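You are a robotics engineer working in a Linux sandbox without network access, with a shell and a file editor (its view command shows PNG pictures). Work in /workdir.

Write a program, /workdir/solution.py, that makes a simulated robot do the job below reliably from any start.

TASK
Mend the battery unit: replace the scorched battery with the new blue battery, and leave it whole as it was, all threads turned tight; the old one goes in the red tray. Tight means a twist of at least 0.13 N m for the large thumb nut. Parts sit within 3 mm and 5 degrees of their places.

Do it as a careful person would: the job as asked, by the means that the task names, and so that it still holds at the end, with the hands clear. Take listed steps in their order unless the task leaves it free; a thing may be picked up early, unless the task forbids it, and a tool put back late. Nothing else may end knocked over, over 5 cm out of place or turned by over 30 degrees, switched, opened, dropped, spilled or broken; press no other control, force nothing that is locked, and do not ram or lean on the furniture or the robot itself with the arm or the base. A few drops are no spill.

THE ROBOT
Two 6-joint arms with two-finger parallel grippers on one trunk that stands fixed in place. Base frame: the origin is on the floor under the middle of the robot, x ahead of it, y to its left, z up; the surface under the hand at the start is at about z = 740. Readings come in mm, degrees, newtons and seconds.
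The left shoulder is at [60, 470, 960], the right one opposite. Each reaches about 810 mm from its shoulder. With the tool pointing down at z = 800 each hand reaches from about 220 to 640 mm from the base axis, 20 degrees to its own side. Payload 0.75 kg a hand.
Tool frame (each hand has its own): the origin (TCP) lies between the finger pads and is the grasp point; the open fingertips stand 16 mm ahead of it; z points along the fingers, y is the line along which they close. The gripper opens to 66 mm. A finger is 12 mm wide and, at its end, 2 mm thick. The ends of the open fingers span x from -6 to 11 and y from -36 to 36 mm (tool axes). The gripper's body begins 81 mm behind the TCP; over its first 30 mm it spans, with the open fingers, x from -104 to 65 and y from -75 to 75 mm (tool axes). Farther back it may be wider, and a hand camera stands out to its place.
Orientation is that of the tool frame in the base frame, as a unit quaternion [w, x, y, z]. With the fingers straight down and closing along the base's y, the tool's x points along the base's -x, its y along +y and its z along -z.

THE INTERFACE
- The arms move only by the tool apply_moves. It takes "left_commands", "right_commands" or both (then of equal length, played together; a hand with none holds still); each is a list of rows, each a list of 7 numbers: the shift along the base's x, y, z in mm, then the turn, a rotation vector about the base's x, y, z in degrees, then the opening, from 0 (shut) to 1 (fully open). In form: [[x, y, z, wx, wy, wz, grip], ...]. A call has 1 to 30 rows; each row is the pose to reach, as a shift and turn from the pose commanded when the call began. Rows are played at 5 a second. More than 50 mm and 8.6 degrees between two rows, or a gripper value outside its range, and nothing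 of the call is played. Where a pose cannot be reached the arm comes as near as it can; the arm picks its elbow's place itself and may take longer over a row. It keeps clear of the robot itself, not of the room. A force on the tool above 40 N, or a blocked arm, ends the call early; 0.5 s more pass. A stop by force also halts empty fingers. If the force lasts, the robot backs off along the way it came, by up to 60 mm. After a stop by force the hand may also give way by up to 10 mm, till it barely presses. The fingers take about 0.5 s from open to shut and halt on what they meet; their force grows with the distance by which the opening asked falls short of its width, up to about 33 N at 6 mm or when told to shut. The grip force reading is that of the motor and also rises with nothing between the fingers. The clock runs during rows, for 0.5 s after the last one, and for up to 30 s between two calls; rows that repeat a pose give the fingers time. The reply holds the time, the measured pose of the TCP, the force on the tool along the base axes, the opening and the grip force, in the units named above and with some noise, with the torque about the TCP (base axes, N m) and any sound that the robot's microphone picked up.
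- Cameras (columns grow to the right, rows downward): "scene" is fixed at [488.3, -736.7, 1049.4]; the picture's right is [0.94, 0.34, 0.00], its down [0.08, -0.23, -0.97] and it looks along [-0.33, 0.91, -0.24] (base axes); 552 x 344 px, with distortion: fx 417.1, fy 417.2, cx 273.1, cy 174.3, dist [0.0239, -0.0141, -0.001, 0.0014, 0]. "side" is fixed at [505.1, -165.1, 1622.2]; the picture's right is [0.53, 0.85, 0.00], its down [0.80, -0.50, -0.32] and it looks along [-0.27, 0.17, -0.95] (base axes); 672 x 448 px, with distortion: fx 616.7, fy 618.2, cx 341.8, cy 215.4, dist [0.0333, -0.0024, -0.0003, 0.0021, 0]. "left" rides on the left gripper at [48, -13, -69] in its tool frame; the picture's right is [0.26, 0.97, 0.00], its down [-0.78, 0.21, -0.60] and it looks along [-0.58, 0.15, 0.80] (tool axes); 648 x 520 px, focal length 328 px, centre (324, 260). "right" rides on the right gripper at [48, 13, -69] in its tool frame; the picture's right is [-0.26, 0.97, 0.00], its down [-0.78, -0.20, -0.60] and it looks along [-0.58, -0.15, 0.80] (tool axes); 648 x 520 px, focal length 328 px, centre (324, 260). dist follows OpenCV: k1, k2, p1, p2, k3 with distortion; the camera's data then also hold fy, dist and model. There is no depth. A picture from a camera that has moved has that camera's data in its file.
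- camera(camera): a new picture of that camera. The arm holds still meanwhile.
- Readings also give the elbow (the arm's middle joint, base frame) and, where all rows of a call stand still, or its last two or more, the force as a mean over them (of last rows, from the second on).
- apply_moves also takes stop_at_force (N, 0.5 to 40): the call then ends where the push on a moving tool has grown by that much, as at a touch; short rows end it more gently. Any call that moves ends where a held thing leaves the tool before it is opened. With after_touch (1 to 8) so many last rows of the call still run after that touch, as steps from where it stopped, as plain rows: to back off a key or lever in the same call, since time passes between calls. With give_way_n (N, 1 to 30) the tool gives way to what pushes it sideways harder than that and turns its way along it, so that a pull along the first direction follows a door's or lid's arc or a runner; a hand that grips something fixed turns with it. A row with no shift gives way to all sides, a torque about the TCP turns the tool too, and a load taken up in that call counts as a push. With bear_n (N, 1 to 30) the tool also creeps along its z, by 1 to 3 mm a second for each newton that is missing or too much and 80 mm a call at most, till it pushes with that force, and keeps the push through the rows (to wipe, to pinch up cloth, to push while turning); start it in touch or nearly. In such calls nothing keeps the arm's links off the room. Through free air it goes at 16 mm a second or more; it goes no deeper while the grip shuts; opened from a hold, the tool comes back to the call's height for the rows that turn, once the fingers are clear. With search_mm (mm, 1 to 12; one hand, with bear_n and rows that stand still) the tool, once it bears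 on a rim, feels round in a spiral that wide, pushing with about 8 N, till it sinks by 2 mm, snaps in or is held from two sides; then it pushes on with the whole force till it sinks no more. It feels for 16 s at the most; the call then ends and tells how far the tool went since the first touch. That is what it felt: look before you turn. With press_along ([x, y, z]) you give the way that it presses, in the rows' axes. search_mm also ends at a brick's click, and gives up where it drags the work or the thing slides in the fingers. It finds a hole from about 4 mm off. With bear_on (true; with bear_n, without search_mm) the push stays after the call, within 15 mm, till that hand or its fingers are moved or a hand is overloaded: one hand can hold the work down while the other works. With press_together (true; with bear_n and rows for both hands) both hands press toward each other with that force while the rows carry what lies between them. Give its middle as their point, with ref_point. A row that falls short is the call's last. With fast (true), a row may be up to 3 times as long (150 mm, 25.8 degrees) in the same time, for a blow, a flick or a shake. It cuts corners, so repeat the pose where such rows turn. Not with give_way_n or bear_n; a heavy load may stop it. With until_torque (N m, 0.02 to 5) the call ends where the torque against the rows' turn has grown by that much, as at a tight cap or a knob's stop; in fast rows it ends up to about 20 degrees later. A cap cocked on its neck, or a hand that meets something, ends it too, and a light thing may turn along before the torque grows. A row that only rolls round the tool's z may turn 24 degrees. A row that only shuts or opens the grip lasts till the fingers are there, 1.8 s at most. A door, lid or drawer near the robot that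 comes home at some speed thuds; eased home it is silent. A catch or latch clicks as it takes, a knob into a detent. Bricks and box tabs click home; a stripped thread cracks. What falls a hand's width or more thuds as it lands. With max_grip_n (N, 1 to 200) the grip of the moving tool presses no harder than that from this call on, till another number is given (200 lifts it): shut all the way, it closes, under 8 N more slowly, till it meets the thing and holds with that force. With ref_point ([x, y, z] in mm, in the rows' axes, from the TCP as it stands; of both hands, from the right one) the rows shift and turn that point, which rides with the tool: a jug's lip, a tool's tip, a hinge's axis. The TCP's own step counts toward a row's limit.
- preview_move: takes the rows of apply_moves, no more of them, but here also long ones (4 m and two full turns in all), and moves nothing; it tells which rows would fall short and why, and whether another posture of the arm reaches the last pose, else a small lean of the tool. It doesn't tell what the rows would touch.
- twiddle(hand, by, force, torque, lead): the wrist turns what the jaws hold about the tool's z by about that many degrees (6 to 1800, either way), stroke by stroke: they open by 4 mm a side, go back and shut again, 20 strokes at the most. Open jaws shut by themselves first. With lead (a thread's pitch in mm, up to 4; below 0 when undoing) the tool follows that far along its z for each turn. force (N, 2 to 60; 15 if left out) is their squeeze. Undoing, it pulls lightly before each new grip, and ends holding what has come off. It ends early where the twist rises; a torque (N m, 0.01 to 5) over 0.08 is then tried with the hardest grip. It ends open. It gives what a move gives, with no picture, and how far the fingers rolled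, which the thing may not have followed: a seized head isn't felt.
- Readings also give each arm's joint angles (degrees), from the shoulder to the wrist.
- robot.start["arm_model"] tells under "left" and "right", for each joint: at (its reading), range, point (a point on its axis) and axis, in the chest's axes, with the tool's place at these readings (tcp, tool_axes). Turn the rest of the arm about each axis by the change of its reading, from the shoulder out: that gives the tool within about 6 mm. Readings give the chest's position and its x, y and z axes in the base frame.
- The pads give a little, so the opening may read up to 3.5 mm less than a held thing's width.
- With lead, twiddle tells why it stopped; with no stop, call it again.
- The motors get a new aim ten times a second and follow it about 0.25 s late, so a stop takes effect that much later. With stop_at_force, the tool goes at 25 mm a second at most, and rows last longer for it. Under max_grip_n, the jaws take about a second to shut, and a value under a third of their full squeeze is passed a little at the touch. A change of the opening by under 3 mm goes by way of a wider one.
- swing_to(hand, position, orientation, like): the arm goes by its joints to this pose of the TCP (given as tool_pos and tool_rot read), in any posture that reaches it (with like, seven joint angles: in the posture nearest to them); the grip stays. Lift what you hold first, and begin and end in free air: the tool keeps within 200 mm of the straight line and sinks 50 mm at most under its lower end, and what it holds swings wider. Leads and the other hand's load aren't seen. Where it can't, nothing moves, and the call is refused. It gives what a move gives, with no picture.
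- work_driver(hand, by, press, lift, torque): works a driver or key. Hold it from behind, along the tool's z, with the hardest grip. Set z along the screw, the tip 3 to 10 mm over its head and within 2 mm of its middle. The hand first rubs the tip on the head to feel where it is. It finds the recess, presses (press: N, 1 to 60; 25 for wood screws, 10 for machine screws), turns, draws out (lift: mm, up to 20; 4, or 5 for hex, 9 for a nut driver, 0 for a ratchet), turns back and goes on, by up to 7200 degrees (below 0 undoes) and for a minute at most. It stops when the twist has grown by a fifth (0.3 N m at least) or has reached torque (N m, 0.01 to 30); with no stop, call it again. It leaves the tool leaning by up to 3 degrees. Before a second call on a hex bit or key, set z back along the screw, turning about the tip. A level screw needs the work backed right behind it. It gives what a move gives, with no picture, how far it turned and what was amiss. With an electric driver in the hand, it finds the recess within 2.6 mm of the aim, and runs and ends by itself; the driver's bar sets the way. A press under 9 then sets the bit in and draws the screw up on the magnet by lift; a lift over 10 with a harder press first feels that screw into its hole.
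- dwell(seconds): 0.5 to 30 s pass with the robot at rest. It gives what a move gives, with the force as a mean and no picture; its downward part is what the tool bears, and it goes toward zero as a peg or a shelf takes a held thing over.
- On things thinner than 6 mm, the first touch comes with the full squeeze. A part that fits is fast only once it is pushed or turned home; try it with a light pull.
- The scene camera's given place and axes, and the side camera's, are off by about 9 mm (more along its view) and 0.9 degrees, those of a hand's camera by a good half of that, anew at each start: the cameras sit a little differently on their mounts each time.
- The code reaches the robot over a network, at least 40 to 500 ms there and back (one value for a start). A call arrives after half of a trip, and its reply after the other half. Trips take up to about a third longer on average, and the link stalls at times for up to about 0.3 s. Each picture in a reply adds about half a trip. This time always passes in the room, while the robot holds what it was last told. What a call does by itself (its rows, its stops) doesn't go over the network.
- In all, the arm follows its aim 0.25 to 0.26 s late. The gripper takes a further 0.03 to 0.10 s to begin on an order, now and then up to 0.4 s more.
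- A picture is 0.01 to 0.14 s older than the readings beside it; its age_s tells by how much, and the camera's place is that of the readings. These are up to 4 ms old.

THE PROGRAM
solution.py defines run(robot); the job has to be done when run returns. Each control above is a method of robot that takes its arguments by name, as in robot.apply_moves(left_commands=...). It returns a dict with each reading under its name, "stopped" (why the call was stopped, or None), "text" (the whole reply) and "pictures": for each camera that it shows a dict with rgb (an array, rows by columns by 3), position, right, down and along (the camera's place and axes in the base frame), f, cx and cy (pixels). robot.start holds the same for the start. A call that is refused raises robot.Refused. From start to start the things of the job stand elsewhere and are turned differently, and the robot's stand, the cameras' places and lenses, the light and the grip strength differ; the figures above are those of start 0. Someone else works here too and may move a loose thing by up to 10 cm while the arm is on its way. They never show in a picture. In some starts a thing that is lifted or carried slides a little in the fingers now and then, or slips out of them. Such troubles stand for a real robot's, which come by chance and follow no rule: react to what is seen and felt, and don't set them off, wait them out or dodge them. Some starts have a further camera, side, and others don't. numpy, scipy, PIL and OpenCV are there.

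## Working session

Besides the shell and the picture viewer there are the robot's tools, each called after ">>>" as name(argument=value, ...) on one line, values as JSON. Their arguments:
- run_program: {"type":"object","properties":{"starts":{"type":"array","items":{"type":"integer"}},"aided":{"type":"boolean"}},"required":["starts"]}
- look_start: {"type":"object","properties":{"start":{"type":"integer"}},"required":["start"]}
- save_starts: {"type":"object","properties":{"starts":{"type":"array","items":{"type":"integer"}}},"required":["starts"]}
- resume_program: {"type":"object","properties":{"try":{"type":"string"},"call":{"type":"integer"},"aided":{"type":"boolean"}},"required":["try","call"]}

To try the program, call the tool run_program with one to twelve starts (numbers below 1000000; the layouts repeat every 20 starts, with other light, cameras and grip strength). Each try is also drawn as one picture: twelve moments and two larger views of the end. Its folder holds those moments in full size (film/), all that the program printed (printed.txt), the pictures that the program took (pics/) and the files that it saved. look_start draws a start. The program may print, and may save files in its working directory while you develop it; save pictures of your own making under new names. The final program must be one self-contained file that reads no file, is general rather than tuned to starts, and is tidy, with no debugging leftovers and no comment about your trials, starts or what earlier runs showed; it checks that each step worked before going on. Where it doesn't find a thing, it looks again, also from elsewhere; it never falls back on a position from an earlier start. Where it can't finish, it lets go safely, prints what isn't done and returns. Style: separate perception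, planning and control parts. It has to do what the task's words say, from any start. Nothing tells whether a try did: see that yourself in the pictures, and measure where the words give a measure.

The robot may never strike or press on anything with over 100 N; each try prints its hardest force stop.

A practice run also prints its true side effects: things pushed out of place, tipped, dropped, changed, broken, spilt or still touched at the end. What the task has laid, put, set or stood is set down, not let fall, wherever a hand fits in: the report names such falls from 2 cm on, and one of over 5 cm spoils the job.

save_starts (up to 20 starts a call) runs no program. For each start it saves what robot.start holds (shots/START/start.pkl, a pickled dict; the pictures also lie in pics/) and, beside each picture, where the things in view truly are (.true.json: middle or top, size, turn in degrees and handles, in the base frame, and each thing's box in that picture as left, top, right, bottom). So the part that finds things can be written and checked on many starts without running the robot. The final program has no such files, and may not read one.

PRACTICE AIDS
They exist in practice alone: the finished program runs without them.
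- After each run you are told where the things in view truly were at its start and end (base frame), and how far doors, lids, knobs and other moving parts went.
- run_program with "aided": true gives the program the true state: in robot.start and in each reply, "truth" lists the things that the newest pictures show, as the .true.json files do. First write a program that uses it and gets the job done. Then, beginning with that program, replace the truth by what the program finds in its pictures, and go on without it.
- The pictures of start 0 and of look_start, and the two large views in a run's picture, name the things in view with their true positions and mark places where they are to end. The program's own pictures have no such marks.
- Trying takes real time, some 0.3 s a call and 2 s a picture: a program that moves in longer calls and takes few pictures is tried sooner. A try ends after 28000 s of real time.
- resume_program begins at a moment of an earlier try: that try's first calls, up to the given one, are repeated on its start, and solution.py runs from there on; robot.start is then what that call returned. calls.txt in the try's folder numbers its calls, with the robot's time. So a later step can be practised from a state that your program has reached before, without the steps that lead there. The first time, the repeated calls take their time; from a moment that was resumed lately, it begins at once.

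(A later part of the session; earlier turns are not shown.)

```bash
cd /workdir; mkdir -p tools view; cat > tools/ov.py <<'E'
import pickle, json, glob, numpy as np, cv2
for s in range(20):
    d=pickle.load(open(f'shots/{s}/start.pkl','rb'))
    th={}
    for f in glob.glob(f'shots/{s}/pics/*.true.json'):
        for t in json.load(open(f))['things']:
            if 'centre' in t: th[(t['name'],tuple(t['centre']))]=t
    print('==',s, d['left_tool_pos'], d['right_tool_pos'], list(d['pictures']), d['pictures']['scene']['position'], d['chest position'])
    for k,t in sorted(th.items()):
        if 'screw' in k[0] or "tester's" in k[0]: continue
        print('   ',k[0],t['centre'],t.get('size'),t.get('yaw'),t.get('foot_top_z'))
for cam in ['scene','side','left','right']:
    ims=[]
    for s in range(20):
        d=pickle.load(open(f'shots/{s}/start.pkl','rb'))
        im=d['pictures'][cam]['rgb'] if cam in d['pictures'] else np.zeros((10,10,3),np.uint8)
        im=cv2.resize(im[...,::-1],(480,340),interpolation=cv2.INTER_AREA); im=im.copy()
        cv2.putText(im,str(s),(5,25),0,0.9,(0,255,0),2); ims.append(im)
    cv2.imwrite(f'view/all_{cam}.jpg',np.vstack([np.hstack(ims[i*4:i*4+4]) for i in range(5)]))
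E
python3 tools/ov.py
```

```text
== 0 [386.2, 155.7, 978.8] [270.0, -101.8, 1062.2] ['scene', 'right', 'left', 'side'] [ 488.3 -736.7 1049.4] [-0.0, 0.1, 960.0]
    battery unit case [415.0, 10.0, 765.0] [152.0, 100.0, 50.0] -90.0 [740.0, 790.0]
    blue battery [415.0, 44.0, 763.0] [37.0, 68.0, 19.0] -90.0 [754.0, 773.0]
    blue battery [423.0, 148.0, 749.0] [37.0, 68.0, 19.0] -24.0 [740.0, 759.0]
    cell tester [595.0, 380.0, 754.0] [81.0, 99.0, 29.0] -96.0 [740.0, 769.0]
    insulating tape [545.0, 90.0, 749.0] [62.0, 62.0, 19.0] -90.0 [740.0, 759.0]
    large thumb nut [415.0, 10.0, 789.0] [24.0, 24.0, 12.0] -90.0 [783.0, 795.0]
    red tray [347.0, -196.0, 753.0] [105.0, 125.0, 26.0] -94.0 [740.0, 766.0]
    scorched battery [415.0, -24.0, 763.0] [37.0, 68.0, 19.0] -90.0 [754.0, 773.0]
    steel parts dish [620.0, 200.0, 761.0] [150.0, 146.0, 42.0] -90.0 [740.0, 782.0]
    yellow clamp bar [415.0, 10.0, 778.0] [148.0, 28.0, 10.0] -90.0 [773.0, 783.0]
== 1 [317.8, 154.5, 1059.5] [277.2, -78.9, 1051.2] ['scene', 'right', 'left', 'side'] [ 221.5 -719.1 1161.8] [-0.1, -0.2, 960.2]
    battery unit case [415.0, 10.0, 765.0] [152.0, 100.0, 50.0] -90.0 [740.0, 790.0]
    blue battery [415.0, 44.0, 763.0] [37.0, 68.0, 19.0] -90.0 [754.0, 773.0]
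    blue battery [421.0, 207.0, 749.0] [37.0, 68.0, 19.0] -166.0 [740.0, 759.0]
    insulating tape [545.0, 90.0, 749.0] [62.0, 62.0, 19.0] -90.0 [740.0, 759.0]
    large thumb nut [415.0, 10.0, 789.0] [24.0, 24.0, 12.0] -90.0 [783.0, 795.0]
    red plug [451.0, -360.0, 746.0] [12.0, 12.0, 38.0] -90.0 [740.0, 752.0]
    red tray [360.0, -160.0, 753.0] [105.0, 125.0, 26.0] -110.0 [740.0, 766.0]
    scorched battery [415.0, -24.0, 763.0] [37.0, 68.0, 19.0] -90.0 [754.0, 773.0]
    steel parts dish [620.0, 200.0, 761.0] [150.0, 146.0, 42.0] -90.0 [740.0, 782.0]
    yellow clamp bar [415.0, 10.0, 778.0] [148.0, 28.0, 10.0] -90.0 [773.0, 783.0]
== 2 [330.7, 123.2, 1051.8] [330.7, -123.0, 1033.5] ['scene', 'right', 'left', 'side'] [ 629.3 -632.2 1190.5] [0.0, 0.0, 960.3]
    battery unit case [415.0, 10.0, 765.0] [152.0, 100.0, 50.0] -90.0 [740.0, 790.0]
    blue battery [325.0, 168.0, 749.0] [37.0, 68.0, 19.0] 113.0 [740.0, 759.0]
    blue battery [415.0, 44.0, 763.0] [37.0, 68.0, 19.0] -90.0 [754.0, 773.0]
    insulating tape [545.0, 90.0, 749.0] [62.0, 62.0, 19.0] -90.0 [740.0, 759.0]
    large thumb nut [415.0, 10.0, 789.0] [24.0, 24.0, 12.0] -90.0 [783.0, 795.0]
    parts bin [640.0, -50.0, 802.0] [150.0, 235.0, 125.0] -90.0 [740.0, 865.0]
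    pencil [635.0, -195.0, 744.0] [172.0, 8.0, 8.0] 8.0 [740.0, 748.0]
    red lead [365.0, -410.0, 743.0] None None None
    red plug [451.0, -360.0, 746.0] [12.0, 12.0, 38.0] -90.0 [740.0, 752.0]
    red tray [398.0, -155.0, 753.0] [105.0, 125.0, 26.0] -83.0 [740.0, 766.0]
    scorched battery [415.0, -24.0, 763.0] [37.0, 68.0, 19.0] -90.0 [754.0, 773.0]
    steel parts dish [620.0, 200.0, 761.0] [150.0, 146.0, 42.0] -90.0 [740.0, 782.0]
    yellow clamp bar [415.0, 10.0, 778.0] [148.0, 28.0, 10.0] -90.0 [773.0, 783.0]
== 3 [334.3, 112.7, 1048.6] [357.2, -215.6, 1052.3] ['scene', 'right', 'left', 'side'] [ 706.2  585.1 1080.2] [0.0, 0.0, 959.9]
    battery unit case [365.0, -40.0, 765.0] [152.0, 100.0, 50.0] -90.0 [740.0, 790.0]
    blue battery [365.0, -6.0, 763.0] [37.0, 68.0, 19.0] -90.0 [754.0, 773.0]
    blue battery [390.0, 198.0, 749.0] [37.0, 68.0, 19.0] 107.0 [740.0, 759.0]
    insulating tape [495.0, 40.0, 749.0] [62.0, 62.0, 19.0] -90.0 [740.0, 759.0]
    large thumb nut [365.0, -40.0, 789.0] [24.0, 24.0, 12.0] -90.0 [783.0, 795.0]
    parts bin [590.0, -100.0, 802.0] [150.0, 235.0, 125.0] -90.0 [740.0, 865.0]
    pencil [585.0, -245.0, 744.0] [172.0, 8.0, 8.0] 8.0 [740.0, 748.0]
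    red lead [315.0, -460.0, 743.0] None None None
    red plug [401.0, -410.0, 746.0] [12.0, 12.0, 38.0] -90.0 [740.0, 752.0]
    red tray [330.0, -222.0, 753.0] [105.0, 125.0, 26.0] -96.0 [740.0, 766.0]
    scorched battery [365.0, -74.0, 763.0] [37.0, 68.0, 19.0] -90.0 [754.0, 773.0]
    steel parts dish [570.0, 150.0, 761.0] [150.0, 146.0, 42.0] -90.0 [740.0, 782.0]
    yellow clamp bar [365.0, -40.0, 778.0] [148.0, 28.0, 10.0] -90.0 [773.0, 783.0]
== 4 [334.9, 111.5, 1047.5] [372.9, -187.0, 985.2] ['scene', 'right', 'left', 'side'] [ 306.2  744.2 1144.5] [0.1, 0.1, 960.0]
    battery unit case [465.0, -40.0, 765.0] [152.0, 100.0, 50.0] -90.0 [740.0, 790.0]
    blue battery [465.0, -6.0, 763.0] [37.0, 68.0, 19.0] -90.0 [754.0, 773.0]
    blue battery [481.0, 212.0, 749.0] [37.0, 68.0, 19.0] -57.0 [740.0, 759.0]
    insulating tape [595.0, 40.0, 749.0] [62.0, 62.0, 19.0] -90.0 [740.0, 759.0]
    large thumb nut [465.0, -40.0, 789.0] [24.0, 24.0, 12.0] -90.0 [783.0, 795.0]
    parts bin [690.0, -100.0, 802.0] [150.0, 235.0, 125.0] -90.0 [740.0, 865.0]
    pencil [685.0, -245.0, 744.0] [172.0, 8.0, 8.0] 8.0 [740.0, 748.0]
    red lead [415.0, -460.0, 743.0] None None None
    red plug [501.0, -510.0, 746.0] [12.0, 12.0, 38.0] -90.0 [740.0, 752.0]
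    red plug [501.0, -410.0, 746.0] [12.0, 12.0, 38.0] -90.0 [740.0, 752.0]
    red tray [470.0, -200.0, 753.0] [105.0, 125.0, 26.0] -102.0 [740.0, 766.0]
    scorched battery [465.0, -74.0, 763.0] [37.0, 68.0, 19.0] -90.0 [754.0, 773.0]
    steel parts dish [670.0, 150.0, 761.0] [150.0, 146.0, 42.0] -90.0 [740.0, 782.0]
    yellow clamp bar [465.0, -40.0, 778.0] [148.0, 28.0, 10.0] -90.0 [773.0, 783.0]
== 5 [374.4, 183.5, 1000.5] [327.0, -131.5, 999.5] ['scene', 'right', 'left', 'side'] [-439.7  764.7 1325.5] [-0.2, 0.2, 959.8]
    battery unit case [315.0, 10.0, 765.0] [152.0, 100.0, 50.0] -90.0 [740.0, 790.0]
    blue battery [306.0, 151.0, 749.0] [37.0, 68.0, 19.0] 166.0 [740.0, 759.0]
    blue battery [315.0, 44.0, 763.0] [37.0, 68.0, 19.0] -90.0 [754.0, 773.0]
    insulating tape [445.0, 90.0, 749.0] [62.0, 62.0, 19.0] -90.0 [740.0, 759.0]
    large thumb nut [315.0, 10.0, 789.0] [24.0, 24.0, 12.0] -90.0 [783.0, 795.0]
    parts bin [540.0, -50.0, 802.0] [150.0, 235.0, 125.0] -90.0 [740.0, 865.0]
    red tray [301.0, -187.0, 753.0] [105.0, 125.0, 26.0] -92.0 [740.0, 766.0]
    scorched battery [315.0, -24.0, 763.0] [37.0, 68.0, 19.0] -90.0 [754.0, 773.0]
    steel parts dish [520.0, 200.0, 761.0] [150.0, 146.0, 42.0] -90.0 [740.0, 782.0]
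    yellow clamp bar [315.0, 10.0, 778.0] [148.0, 28.0, 10.0] -90.0 [773.0, 783.0]
== 6 [286.3, 35.5, 1082.7] [432.5, -385.0, 1025.4] ['scene', 'right', 'left', 'side'] [ 633.3  561.8 1119.1] [-0.0, 0.0, 960.0]
    battery unit case [365.0, -90.0, 765.0] [152.0, 100.0, 50.0] -90.0 [740.0, 790.0]
    blue battery [365.0, -56.0, 763.0] [37.0, 68.0, 19.0] -90.0 [754.0, 773.0]
    blue battery [443.0, 124.0, 749.0] [37.0, 68.0, 19.0] -147.0 [740.0, 759.0]
    insulating tape [495.0, -10.0, 749.0] [62.0, 62.0, 19.0] -90.0 [740.0, 759.0]
    large thumb nut [365.0, -90.0, 789.0] [24.0, 24.0, 12.0] -90.0 [783.0, 795.0]
    parts bin [590.0, -150.0, 802.0] [150.0, 235.0, 125.0] -90.0 [740.0, 865.0]
    pencil [585.0, -295.0, 744.0] [172.0, 8.0, 8.0] 8.0 [740.0, 748.0]
    red lead [315.0, -510.0, 743.0] None None None
    red plug [401.0, -560.0, 746.0] [12.0, 12.0, 38.0] -90.0 [740.0, 752.0]
    red plug [401.0, -460.0, 746.0] [12.0, 12.0, 38.0] -90.0 [740.0, 752.0]
    red tray [284.0, -294.0, 753.0] [105.0, 125.0, 26.0] -88.0 [740.0, 766.0]
    scorched battery [365.0, -124.0, 763.0] [37.0, 68.0, 19.0] -90.0 [754.0, 773.0]
    white plug [400.0, -612.0, 746.0] [20.0, 12.0, 37.0] -90.0 [740.0, 752.0]
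    yellow clamp bar [365.0, -90.0, 778.0] [148.0, 28.0, 10.0] -90.0 [773.0, 783.0]
    yellow plug [402.0, -664.0, 746.0] [14.0, 13.0, 41.0] -90.0 [740.0, 753.0]
== 7 [286.5, 31.3, 1048.1] [410.7, -327.7, 1016.5] ['scene', 'right', 'left', 'side'] [ 229.1 -835.7 1096.2] [0.0, 0.1, 959.8]
    battery unit case [365.0, -90.0, 765.0] [152.0, 100.0, 50.0] -90.0 [740.0, 790.0]
    blue battery [365.0, -56.0, 763.0] [37.0, 68.0, 19.0] -90.0 [754.0, 773.0]
    blue battery [395.0, 75.0, 749.0] [37.0, 68.0, 19.0] -10.0 [740.0, 759.0]
    insulating tape [495.0, -10.0, 749.0] [62.0, 62.0, 19.0] -90.0 [740.0, 759.0]
    large thumb nut [365.0, -90.0, 789.0] [24.0, 24.0, 12.0] -90.0 [783.0, 795.0]
    parts bin [590.0, -150.0, 802.0] [150.0, 235.0, 125.0] -90.0 [740.0, 865.0]
    pencil [585.0, -295.0, 744.0] [172.0, 8.0, 8.0] 8.0 [740.0, 748.0]
    red lead [315.0, -510.0, 743.0] None None None
    red plug [401.0, -560.0, 746.0] [12.0, 12.0, 38.0] -90.0 [740.0, 752.0]
    red plug [401.0, -460.0, 746.0] [12.0, 12.0, 38.0] -90.0 [740.0, 752.0]
    red tray [305.0, -258.0, 753.0] [105.0, 125.0, 26.0] -115.0 [740.0, 766.0]
    scorched battery [365.0, -124.0, 763.0] [37.0, 68.0, 19.0] -90.0 [754.0, 773.0]
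    used adapter board [645.0, -135.0, 748.0] [52.0, 24.0, 8.0] -104.0 [744.0, 751.0]
    white plug [401.0, -612.0, 746.0] [20.0, 12.0, 37.0] -90.0 [740.0, 752.0]
    yellow clamp bar [365.0, -90.0, 778.0] [148.0, 28.0, 10.0] -90.0 [773.0, 783.0]
== 8 [275.1, 89.5, 1076.5] [359.5, -212.3, 1017.6] ['scene', 'right', 'left', 'side'] [ 661.4  570.  1150.9] [-0.0, 0.1, 960.0]
    battery unit case [365.0, -40.0, 765.0] [152.0, 100.0, 50.0] -90.0 [740.0, 790.0]
    blue battery [335.0, 160.0, 749.0] [37.0, 68.0, 19.0] -28.0 [740.0, 759.0]
    blue battery [365.0, -6.0, 763.0] [37.0, 68.0, 19.0] -90.0 [754.0, 773.0]
    insulating tape [495.0, 40.0, 749.0] [62.0, 62.0, 19.0] -90.0 [740.0, 759.0]
    large thumb nut [365.0, -40.0, 789.0] [24.0, 24.0, 12.0] -90.0 [783.0, 795.0]
    parts bin [590.0, -100.0, 802.0] [150.0, 235.0, 125.0] -90.0 [740.0, 865.0]
    pencil [585.0, -245.0, 744.0] [172.0, 8.0, 8.0] 8.0 [740.0, 748.0]
    red lead [315.0, -460.0, 743.0] None None None
    red plug [401.0, -510.0, 746.0] [12.0, 12.0, 38.0] -90.0 [740.0, 752.0]
    red plug [401.0, -410.0, 746.0] [12.0, 12.0, 38.0] -90.0 [740.0, 752.0]
    red tray [331.0, -219.0, 753.0] [105.0, 125.0, 26.0] -76.0 [740.0, 766.0]
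    scorched battery [365.0, -74.0, 763.0] [37.0, 68.0, 19.0] -90.0 [754.0, 773.0]
    used adapter board [645.0, -85.0, 748.0] [52.0, 24.0, 8.0] -104.0 [744.0, 751.0]
    used adapter board [678.0, -120.0, 748.0] [52.0, 24.0, 8.0] -82.0 [744.0, 751.0]
    yellow clamp bar [365.0, -40.0, 778.0] [148.0, 28.0, 10.0] -90.0 [773.0, 783.0]
== 9 [390.9, 143.9, 954.7] [363.6, -205.1, 1050.2] ['scene', 'right', 'left', 'side'] [ 757.7 -665.  1125.4] [0.1, -0.0, 960.0]
    battery unit case [465.0, -40.0, 765.0] [152.0, 100.0, 50.0] -90.0 [740.0, 790.0]
    blue battery [366.0, 151.0, 749.0] [37.0, 68.0, 19.0] -40.0 [740.0, 759.0]
    blue battery [465.0, -6.0, 763.0] [37.0, 68.0, 19.0] -90.0 [754.0, 773.0]
    cell tester [645.0, 330.0, 754.0] [81.0, 99.0, 29.0] -96.0 [740.0, 769.0]
    insulating tape [595.0, 40.0, 749.0] [62.0, 62.0, 19.0] -90.0 [740.0, 759.0]
    large thumb nut [465.0, -40.0, 789.0] [24.0, 24.0, 12.0] -90.0 [783.0, 795.0]
    parts bin [690.0, -100.0, 802.0] [150.0, 235.0, 125.0] -90.0 [740.0, 865.0]
    rechargeable cell [638.0, 425.0, 742.0] [20.0, 20.0, 3.0] -66.0 [740.0, 743.0]
    red lead [415.0, -460.0, 743.0] None None None
    red tray [472.0, -204.0, 753.0] [105.0, 125.0, 26.0] -85.0 [740.0, 766.0]
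    scorched battery [465.0, -74.0, 763.0] [37.0, 68.0, 19.0] -90.0 [754.0, 773.0]
    steel parts dish [670.0, 150.0, 761.0] [150.0, 146.0, 42.0] -90.0 [740.0, 782.0]
    yellow clamp bar [465.0, -40.0, 778.0] [148.0, 28.0, 10.0] -90.0 [773.0, 783.0]
== 10 [329.2, 128.1, 1054.1] [372.0, -187.9, 1025.4] ['scene', 'right', 'left', 'side'] [ 660.5  635.4 1187.1] [0.0, 0.1, 960.0]
    battery unit case [415.0, 10.0, 765.0] [152.0, 100.0, 50.0] -90.0 [740.0, 790.0]
    blue battery [415.0, 44.0, 763.0] [37.0, 68.0, 19.0] -90.0 [754.0, 773.0]
    blue battery [472.0, 211.0, 749.0] [37.0, 68.0, 19.0] -17.0 [740.0, 759.0]
    insulating tape [545.0, 90.0, 749.0] [62.0, 62.0, 19.0] -90.0 [740.0, 759.0]
    large thumb nut [415.0, 10.0, 789.0] [24.0, 24.0, 12.0] -90.0 [783.0, 795.0]
    parts bin [640.0, -50.0, 802.0] [150.0, 235.0, 125.0] -90.0 [740.0, 865.0]
    pencil [635.0, -195.0, 744.0] [172.0, 8.0, 8.0] 8.0 [740.0, 748.0]
    red lead [365.0, -410.0, 743.0] None None None
    red plug [451.0, -460.0, 746.0] [12.0, 12.0, 38.0] -90.0 [740.0, 752.0]
    red plug [451.0, -360.0, 746.0] [12.0, 12.0, 38.0] -90.0 [740.0, 752.0]
    red tray [383.0, -196.0, 753.0] [105.0, 125.0, 26.0] -88.0 [740.0, 766.0]
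    scorched battery [415.0, -24.0, 763.0] [37.0, 68.0, 19.0] -90.0 [754.0, 773.0]
    yellow clamp bar [415.0, 10.0, 778.0] [148.0, 28.0, 10.0] -90.0 [773.0, 783.0]
== 11 [334.8, 110.7, 1019.0] [377.3, -177.5, 982.5] ['scene', 'right', 'left', 'side'] [ 691.5 -644.4 1187.7] [0.1, 0.1, 960.0]
    battery unit case [465.0, -40.0, 765.0] [152.0, 100.0, 50.0] -90.0 [740.0, 790.0]
    blue battery [465.0, -6.0, 763.0] [37.0, 68.0, 19.0] -90.0 [754.0, 773.0]
    blue battery [515.0, 169.0, 749.0] [37.0, 68.0, 19.0] 36.0 [740.0, 759.0]
    insulating tape [595.0, 40.0, 749.0] [62.0, 62.0, 19.0] -90.0 [740.0, 759.0]
    large thumb nut [465.0, -40.0, 789.0] [24.0, 24.0, 12.0] -90.0 [783.0, 795.0]
    parts bin [690.0, -100.0, 802.0] [150.0, 235.0, 125.0] -90.0 [740.0, 865.0]
    pencil [685.0, -245.0, 744.0] [172.0, 8.0, 8.0] 8.0 [740.0, 748.0]
    red lead [415.0, -460.0, 743.0] None None None
    red plug [501.0, -410.0, 746.0] [12.0, 12.0, 38.0] -90.0 [740.0, 752.0]
    red tray [423.0, -196.0, 753.0] [105.0, 125.0, 26.0] -84.0 [740.0, 766.0]
    scorched battery [465.0, -74.0, 763.0] [37.0, 68.0, 19.0] -90.0 [754.0, 773.0]
    steel parts dish [670.0, 150.0, 761.0] [150.0, 146.0, 42.0] -90.0 [740.0, 782.0]
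    yellow clamp bar [465.0, -40.0, 778.0] [148.0, 28.0, 10.0] -90.0 [773.0, 783.0]
== 12 [323.2, 143.2, 1030.6] [330.4, -121.8, 979.9] ['scene', 'right', 'left', 'side'] [ 413.9 -722.9 1096. ] [-0.1, -0.1, 960.0]
    battery unit case [315.0, 10.0, 765.0] [152.0, 100.0, 50.0] -90.0 [740.0, 790.0]
    blue battery [315.0, 44.0, 763.0] [37.0, 68.0, 19.0] -90.0 [754.0, 773.0]
    blue battery [323.0, 245.0, 749.0] [37.0, 68.0, 19.0] -114.0 [740.0, 759.0]
    insulating tape [445.0, 90.0, 749.0] [62.0, 62.0, 19.0] -90.0 [740.0, 759.0]
    large thumb nut [315.0, 10.0, 789.0] [24.0, 24.0, 12.0] -90.0 [783.0, 795.0]
    parts bin [540.0, -50.0, 802.0] [150.0, 235.0, 125.0] -90.0 [740.0, 865.0]
    pencil [535.0, -195.0, 744.0] [172.0, 8.0, 8.0] 8.0 [740.0, 748.0]
    red lead [265.0, -410.0, 743.0] None None None
    red plug [351.0, -360.0, 746.0] [12.0, 12.0, 38.0] -90.0 [740.0, 752.0]
    red tray [314.0, -181.0, 753.0] [105.0, 125.0, 26.0] -82.0 [740.0, 766.0]
    scorched battery [315.0, -24.0, 763.0] [37.0, 68.0, 19.0] -90.0 [754.0, 773.0]
    steel parts dish [520.0, 200.0, 761.0] [150.0, 146.0, 42.0] -90.0 [740.0, 782.0]
    used adapter board [595.0, -35.0, 748.0] [52.0, 24.0, 8.0] -104.0 [744.0, 751.0]
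    used adapter board [628.0, -70.0, 748.0] [52.0, 24.0, 8.0] -82.0 [744.0, 751.0]
    yellow clamp bar [315.0, 10.0, 778.0] [148.0, 28.0, 10.0] -90.0 [773.0, 783.0]
== 13 [316.0, 158.1, 1068.3] [377.4, -176.3, 979.6] ['scene', 'right', 'left', 'side'] [ 574.9  583.6 1175.2] [-0.1, 0.1, 959.9]
    battery unit case [365.0, 10.0, 765.0] [152.0, 100.0, 50.0] -90.0 [740.0, 790.0]
    blue battery [261.0, 137.0, 749.0] [37.0, 68.0, 19.0] -113.0 [740.0, 759.0]
    blue battery [365.0, 44.0, 763.0] [37.0, 68.0, 19.0] -90.0 [754.0, 773.0]
    insulating tape [495.0, 90.0, 749.0] [62.0, 62.0, 19.0] -90.0 [740.0, 759.0]
    large thumb nut [365.0, 10.0, 789.0] [24.0, 24.0, 12.0] -90.0 [783.0, 795.0]
    parts bin [590.0, -50.0, 802.0] [150.0, 235.0, 125.0] -90.0 [740.0, 865.0]
    pencil [585.0, -195.0, 744.0] [172.0, 8.0, 8.0] 8.0 [740.0, 748.0]
    red lead [315.0, -410.0, 743.0] None None None
    red plug [401.0, -460.0, 746.0] [12.0, 12.0, 38.0] -90.0 [740.0, 752.0]
    red plug [401.0, -360.0, 746.0] [12.0, 12.0, 38.0] -90.0 [740.0, 752.0]
    red tray [317.0, -153.0, 753.0] [105.0, 125.0, 26.0] -103.0 [740.0, 766.0]
    scorched battery [365.0, -24.0, 763.0] [37.0, 68.0, 19.0] -90.0 [754.0, 773.0]
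    used adapter board [645.0, -35.0, 748.0] [52.0, 24.0, 8.0] -104.0 [744.0, 751.0]
    used adapter board [678.0, -70.0, 748.0] [52.0, 24.0, 8.0] -82.0 [744.0, 751.0]
    yellow clamp bar [365.0, 10.0, 778.0] [148.0, 28.0, 10.0] -90.0 [773.0, 783.0]
== 14 [350.9, 27.5, 1001.1] [324.9, -262.5, 1062.4] ['scene', 'right', 'left', 'side'] [ 277.1  646.1 1085.3] [0.1, 0.1, 960.1]
    battery unit case [365.0, -90.0, 765.0] [152.0, 100.0, 50.0] -90.0 [740.0, 790.0]
    blue battery [336.0, 43.0, 749.0] [37.0, 68.0, 19.0] 6.0 [740.0, 759.0]
    blue battery [365.0, -56.0, 763.0] [37.0, 68.0, 19.0] -90.0 [754.0, 773.0]
    insulating tape [495.0, -10.0, 749.0] [62.0, 62.0, 19.0] -90.0 [740.0, 759.0]
    large thumb nut [365.0, -90.0, 789.0] [24.0, 24.0, 12.0] -90.0 [783.0, 795.0]
    parts bin [590.0, -150.0, 802.0] [150.0, 235.0, 125.0] -90.0 [740.0, 865.0]
    red tray [393.0, -262.0, 753.0] [105.0, 125.0, 26.0] -92.0 [740.0, 766.0]
    scorched battery [365.0, -124.0, 763.0] [37.0, 68.0, 19.0] -90.0 [754.0, 773.0]
    steel parts dish [570.0, 100.0, 761.0] [150.0, 146.0, 42.0] -90.0 [740.0, 782.0]
    yellow clamp bar [365.0, -90.0, 778.0] [148.0, 28.0, 10.0] -90.0 [773.0, 783.0]
== 15 [320.6, 148.8, 1059.2] [335.4, -110.5, 1049.4] ['scene', 'right', 'left', 'side'] [ 730.  -488.7 1208. ] [0.0, 0.2, 960.1]
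    battery unit case [315.0, 10.0, 765.0] [152.0, 100.0, 50.0] -90.0 [740.0, 790.0]
    blue battery [315.0, 44.0, 763.0] [37.0, 68.0, 19.0] -90.0 [754.0, 773.0]
    blue battery [344.0, 179.0, 749.0] [37.0, 68.0, 19.0] -68.0 [740.0, 759.0]
    insulating tape [445.0, 90.0, 749.0] [62.0, 62.0, 19.0] -90.0 [740.0, 759.0]
    large thumb nut [315.0, 10.0, 789.0] [24.0, 24.0, 12.0] -90.0 [783.0, 795.0]
    parts bin [540.0, -50.0, 802.0] [150.0, 235.0, 125.0] -90.0 [740.0, 865.0]
    pencil [535.0, -195.0, 744.0] [172.0, 8.0, 8.0] 8.0 [740.0, 748.0]
    red tray [303.0, -174.0, 753.0] [105.0, 125.0, 26.0] -97.0 [740.0, 766.0]
    scorched battery [315.0, -24.0, 763.0] [37.0, 68.0, 19.0] -90.0 [754.0, 773.0]
    steel parts dish [520.0, 200.0, 761.0] [150.0, 146.0, 42.0] -90.0 [740.0, 782.0]
    yellow clamp bar [315.0, 10.0, 778.0] [148.0, 28.0, 10.0] -90.0 [773.0, 783.0]
== 16 [326.3, 134.1, 988.7] [322.9, -142.8, 1029.0] ['scene', 'right', 'left', 'side'] [ 186.4  750.3 1151. ] [-0.1, -0.1, 960.0]
    battery unit case [315.0, 10.0, 765.0] [152.0, 100.0, 50.0] -90.0 [740.0, 790.0]
    blue battery [253.0, 198.0, 749.0] [37.0, 68.0, 19.0] -156.0 [740.0, 759.0]
    blue battery [315.0, 44.0, 763.0] [37.0, 68.0, 19.0] -90.0 [754.0, 773.0]
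    insulating tape [445.0, 90.0, 749.0] [62.0, 62.0, 19.0] -90.0 [740.0, 759.0]
    large thumb nut [315.0, 10.0, 789.0] [24.0, 24.0, 12.0] -90.0 [783.0, 795.0]
    parts bin [540.0, -50.0, 802.0] [150.0, 235.0, 125.0] -90.0 [740.0, 865.0]
    pencil [535.0, -195.0, 744.0] [172.0, 8.0, 8.0] 8.0 [740.0, 748.0]
    red plug [351.0, -360.0, 746.0] [12.0, 12.0, 38.0] -90.0 [740.0, 752.0]
    red tray [287.0, -163.0, 753.0] [105.0, 125.0, 26.0] -74.0 [740.0, 766.0]
    scorched battery [315.0, -24.0, 763.0] [37.0, 68.0, 19.0] -90.0 [754.0, 773.0]
    steel parts dish [520.0, 200.0, 761.0] [150.0, 146.0, 42.0] -90.0 [740.0, 782.0]
    yellow clamp bar [315.0, 10.0, 778.0] [148.0, 28.0, 10.0] -90.0 [773.0, 783.0]
== 17 [369.3, 293.7, 982.5] [275.6, -84.7, 1054.9] ['scene', 'right', 'left', 'side'] [ 316.8 -668.4 1115.2] [0.1, -0.1, 960.2]
    battery unit case [365.0, 60.0, 765.0] [152.0, 100.0, 50.0] -90.0 [740.0, 790.0]
    blue battery [365.0, 94.0, 763.0] [37.0, 68.0, 19.0] -90.0 [754.0, 773.0]
    blue battery [405.0, 315.0, 749.0] [37.0, 68.0, 19.0] 60.0 [740.0, 759.0]
    cell tester [545.0, 430.0, 754.0] [81.0, 99.0, 29.0] -96.0 [740.0, 769.0]
    insulating tape [495.0, 140.0, 749.0] [62.0, 62.0, 19.0] -90.0 [740.0, 759.0]
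    large thumb nut [365.0, 60.0, 789.0] [24.0, 24.0, 12.0] -90.0 [783.0, 795.0]
    red tray [354.0, -121.0, 753.0] [105.0, 125.0, 26.0] -92.0 [740.0, 766.0]
    scorched battery [365.0, 26.0, 763.0] [37.0, 68.0, 19.0] -90.0 [754.0, 773.0]
    steel parts dish [570.0, 250.0, 761.0] [150.0, 146.0, 42.0] -90.0 [740.0, 782.0]
    yellow clamp bar [365.0, 60.0, 778.0] [148.0, 28.0, 10.0] -90.0 [773.0, 783.0]
== 18 [271.3, 98.1, 1072.0] [338.5, -97.3, 1035.2] ['scene', 'right', 'left', 'side'] [ 657.  -596.1 1146. ] [-0.2, -0.2, 960.0]
    battery unit case [415.0, 10.0, 765.0] [152.0, 100.0, 50.0] -90.0 [740.0, 790.0]
    blue battery [415.0, 44.0, 763.0] [37.0, 68.0, 19.0] -90.0 [754.0, 773.0]
    blue battery [426.0, 186.0, 749.0] [37.0, 68.0, 19.0] -126.0 [740.0, 759.0]
    insulating tape [545.0, 90.0, 749.0] [62.0, 62.0, 19.0] -90.0 [740.0, 759.0]
    large thumb nut [415.0, 10.0, 789.0] [24.0, 24.0, 12.0] -90.0 [783.0, 795.0]
    parts bin [640.0, -50.0, 802.0] [150.0, 235.0, 125.0] -90.0 [740.0, 865.0]
    pencil [635.0, -195.0, 744.0] [172.0, 8.0, 8.0] 8.0 [740.0, 748.0]
    red lead [365.0, -410.0, 743.0] None None None
    red plug [451.0, -360.0, 746.0] [12.0, 12.0, 38.0] -90.0 [740.0, 752.0]
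    red tray [382.0, -140.0, 753.0] [105.0, 125.0, 26.0] -89.0 [740.0, 766.0]
    scorched battery [415.0, -24.0, 763.0] [37.0, 68.0, 19.0] -90.0 [754.0, 773.0]
    yellow clamp bar [415.0, 10.0, 778.0] [148.0, 28.0, 10.0] -90.0 [773.0, 783.0]
== 19 [367.8, 248.9, 1064.9] [346.7, -61.0, 977.2] ['scene', 'right', 'left', 'side'] [ 617.8  723.1 1033.4] [-0.1, 0.1, 959.9]
    battery unit case [415.0, 60.0, 765.0] [152.0, 100.0, 50.0] -90.0 [740.0, 790.0]
    blue battery [301.0, 214.0, 749.0] [37.0, 68.0, 19.0] -163.0 [740.0, 759.0]
    blue battery [415.0, 94.0, 763.0] [37.0, 68.0, 19.0] -90.0 [754.0, 773.0]
    insulating tape [545.0, 140.0, 749.0] [62.0, 62.0, 19.0] -90.0 [740.0, 759.0]
    large thumb nut [415.0, 60.0, 789.0] [24.0, 24.0, 12.0] -90.0 [783.0, 795.0]
    parts bin [640.0, 0.0, 802.0] [150.0, 235.0, 125.0] -90.0 [740.0, 865.0]
    pencil [635.0, -145.0, 744.0] [172.0, 8.0, 8.0] 8.0 [740.0, 748.0]
    red lead [365.0, -360.0, 743.0] None None None
    red plug [451.0, -310.0, 746.0] [12.0, 12.0, 38.0] -90.0 [740.0, 752.0]
    red tray [392.0, -107.0, 753.0] [105.0, 125.0, 26.0] -84.0 [740.0, 766.0]
    scorched battery [415.0, 26.0, 763.0] [37.0, 68.0, 19.0] -90.0 [754.0, 773.0]
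    steel parts dish [620.0, 250.0, 761.0] [150.0, 146.0, 42.0] -90.0 [740.0, 782.0]
    yellow clamp bar [415.0, 60.0, 778.0] [148.0, 28.0, 10.0] -90.0 [773.0, 783.0]
```

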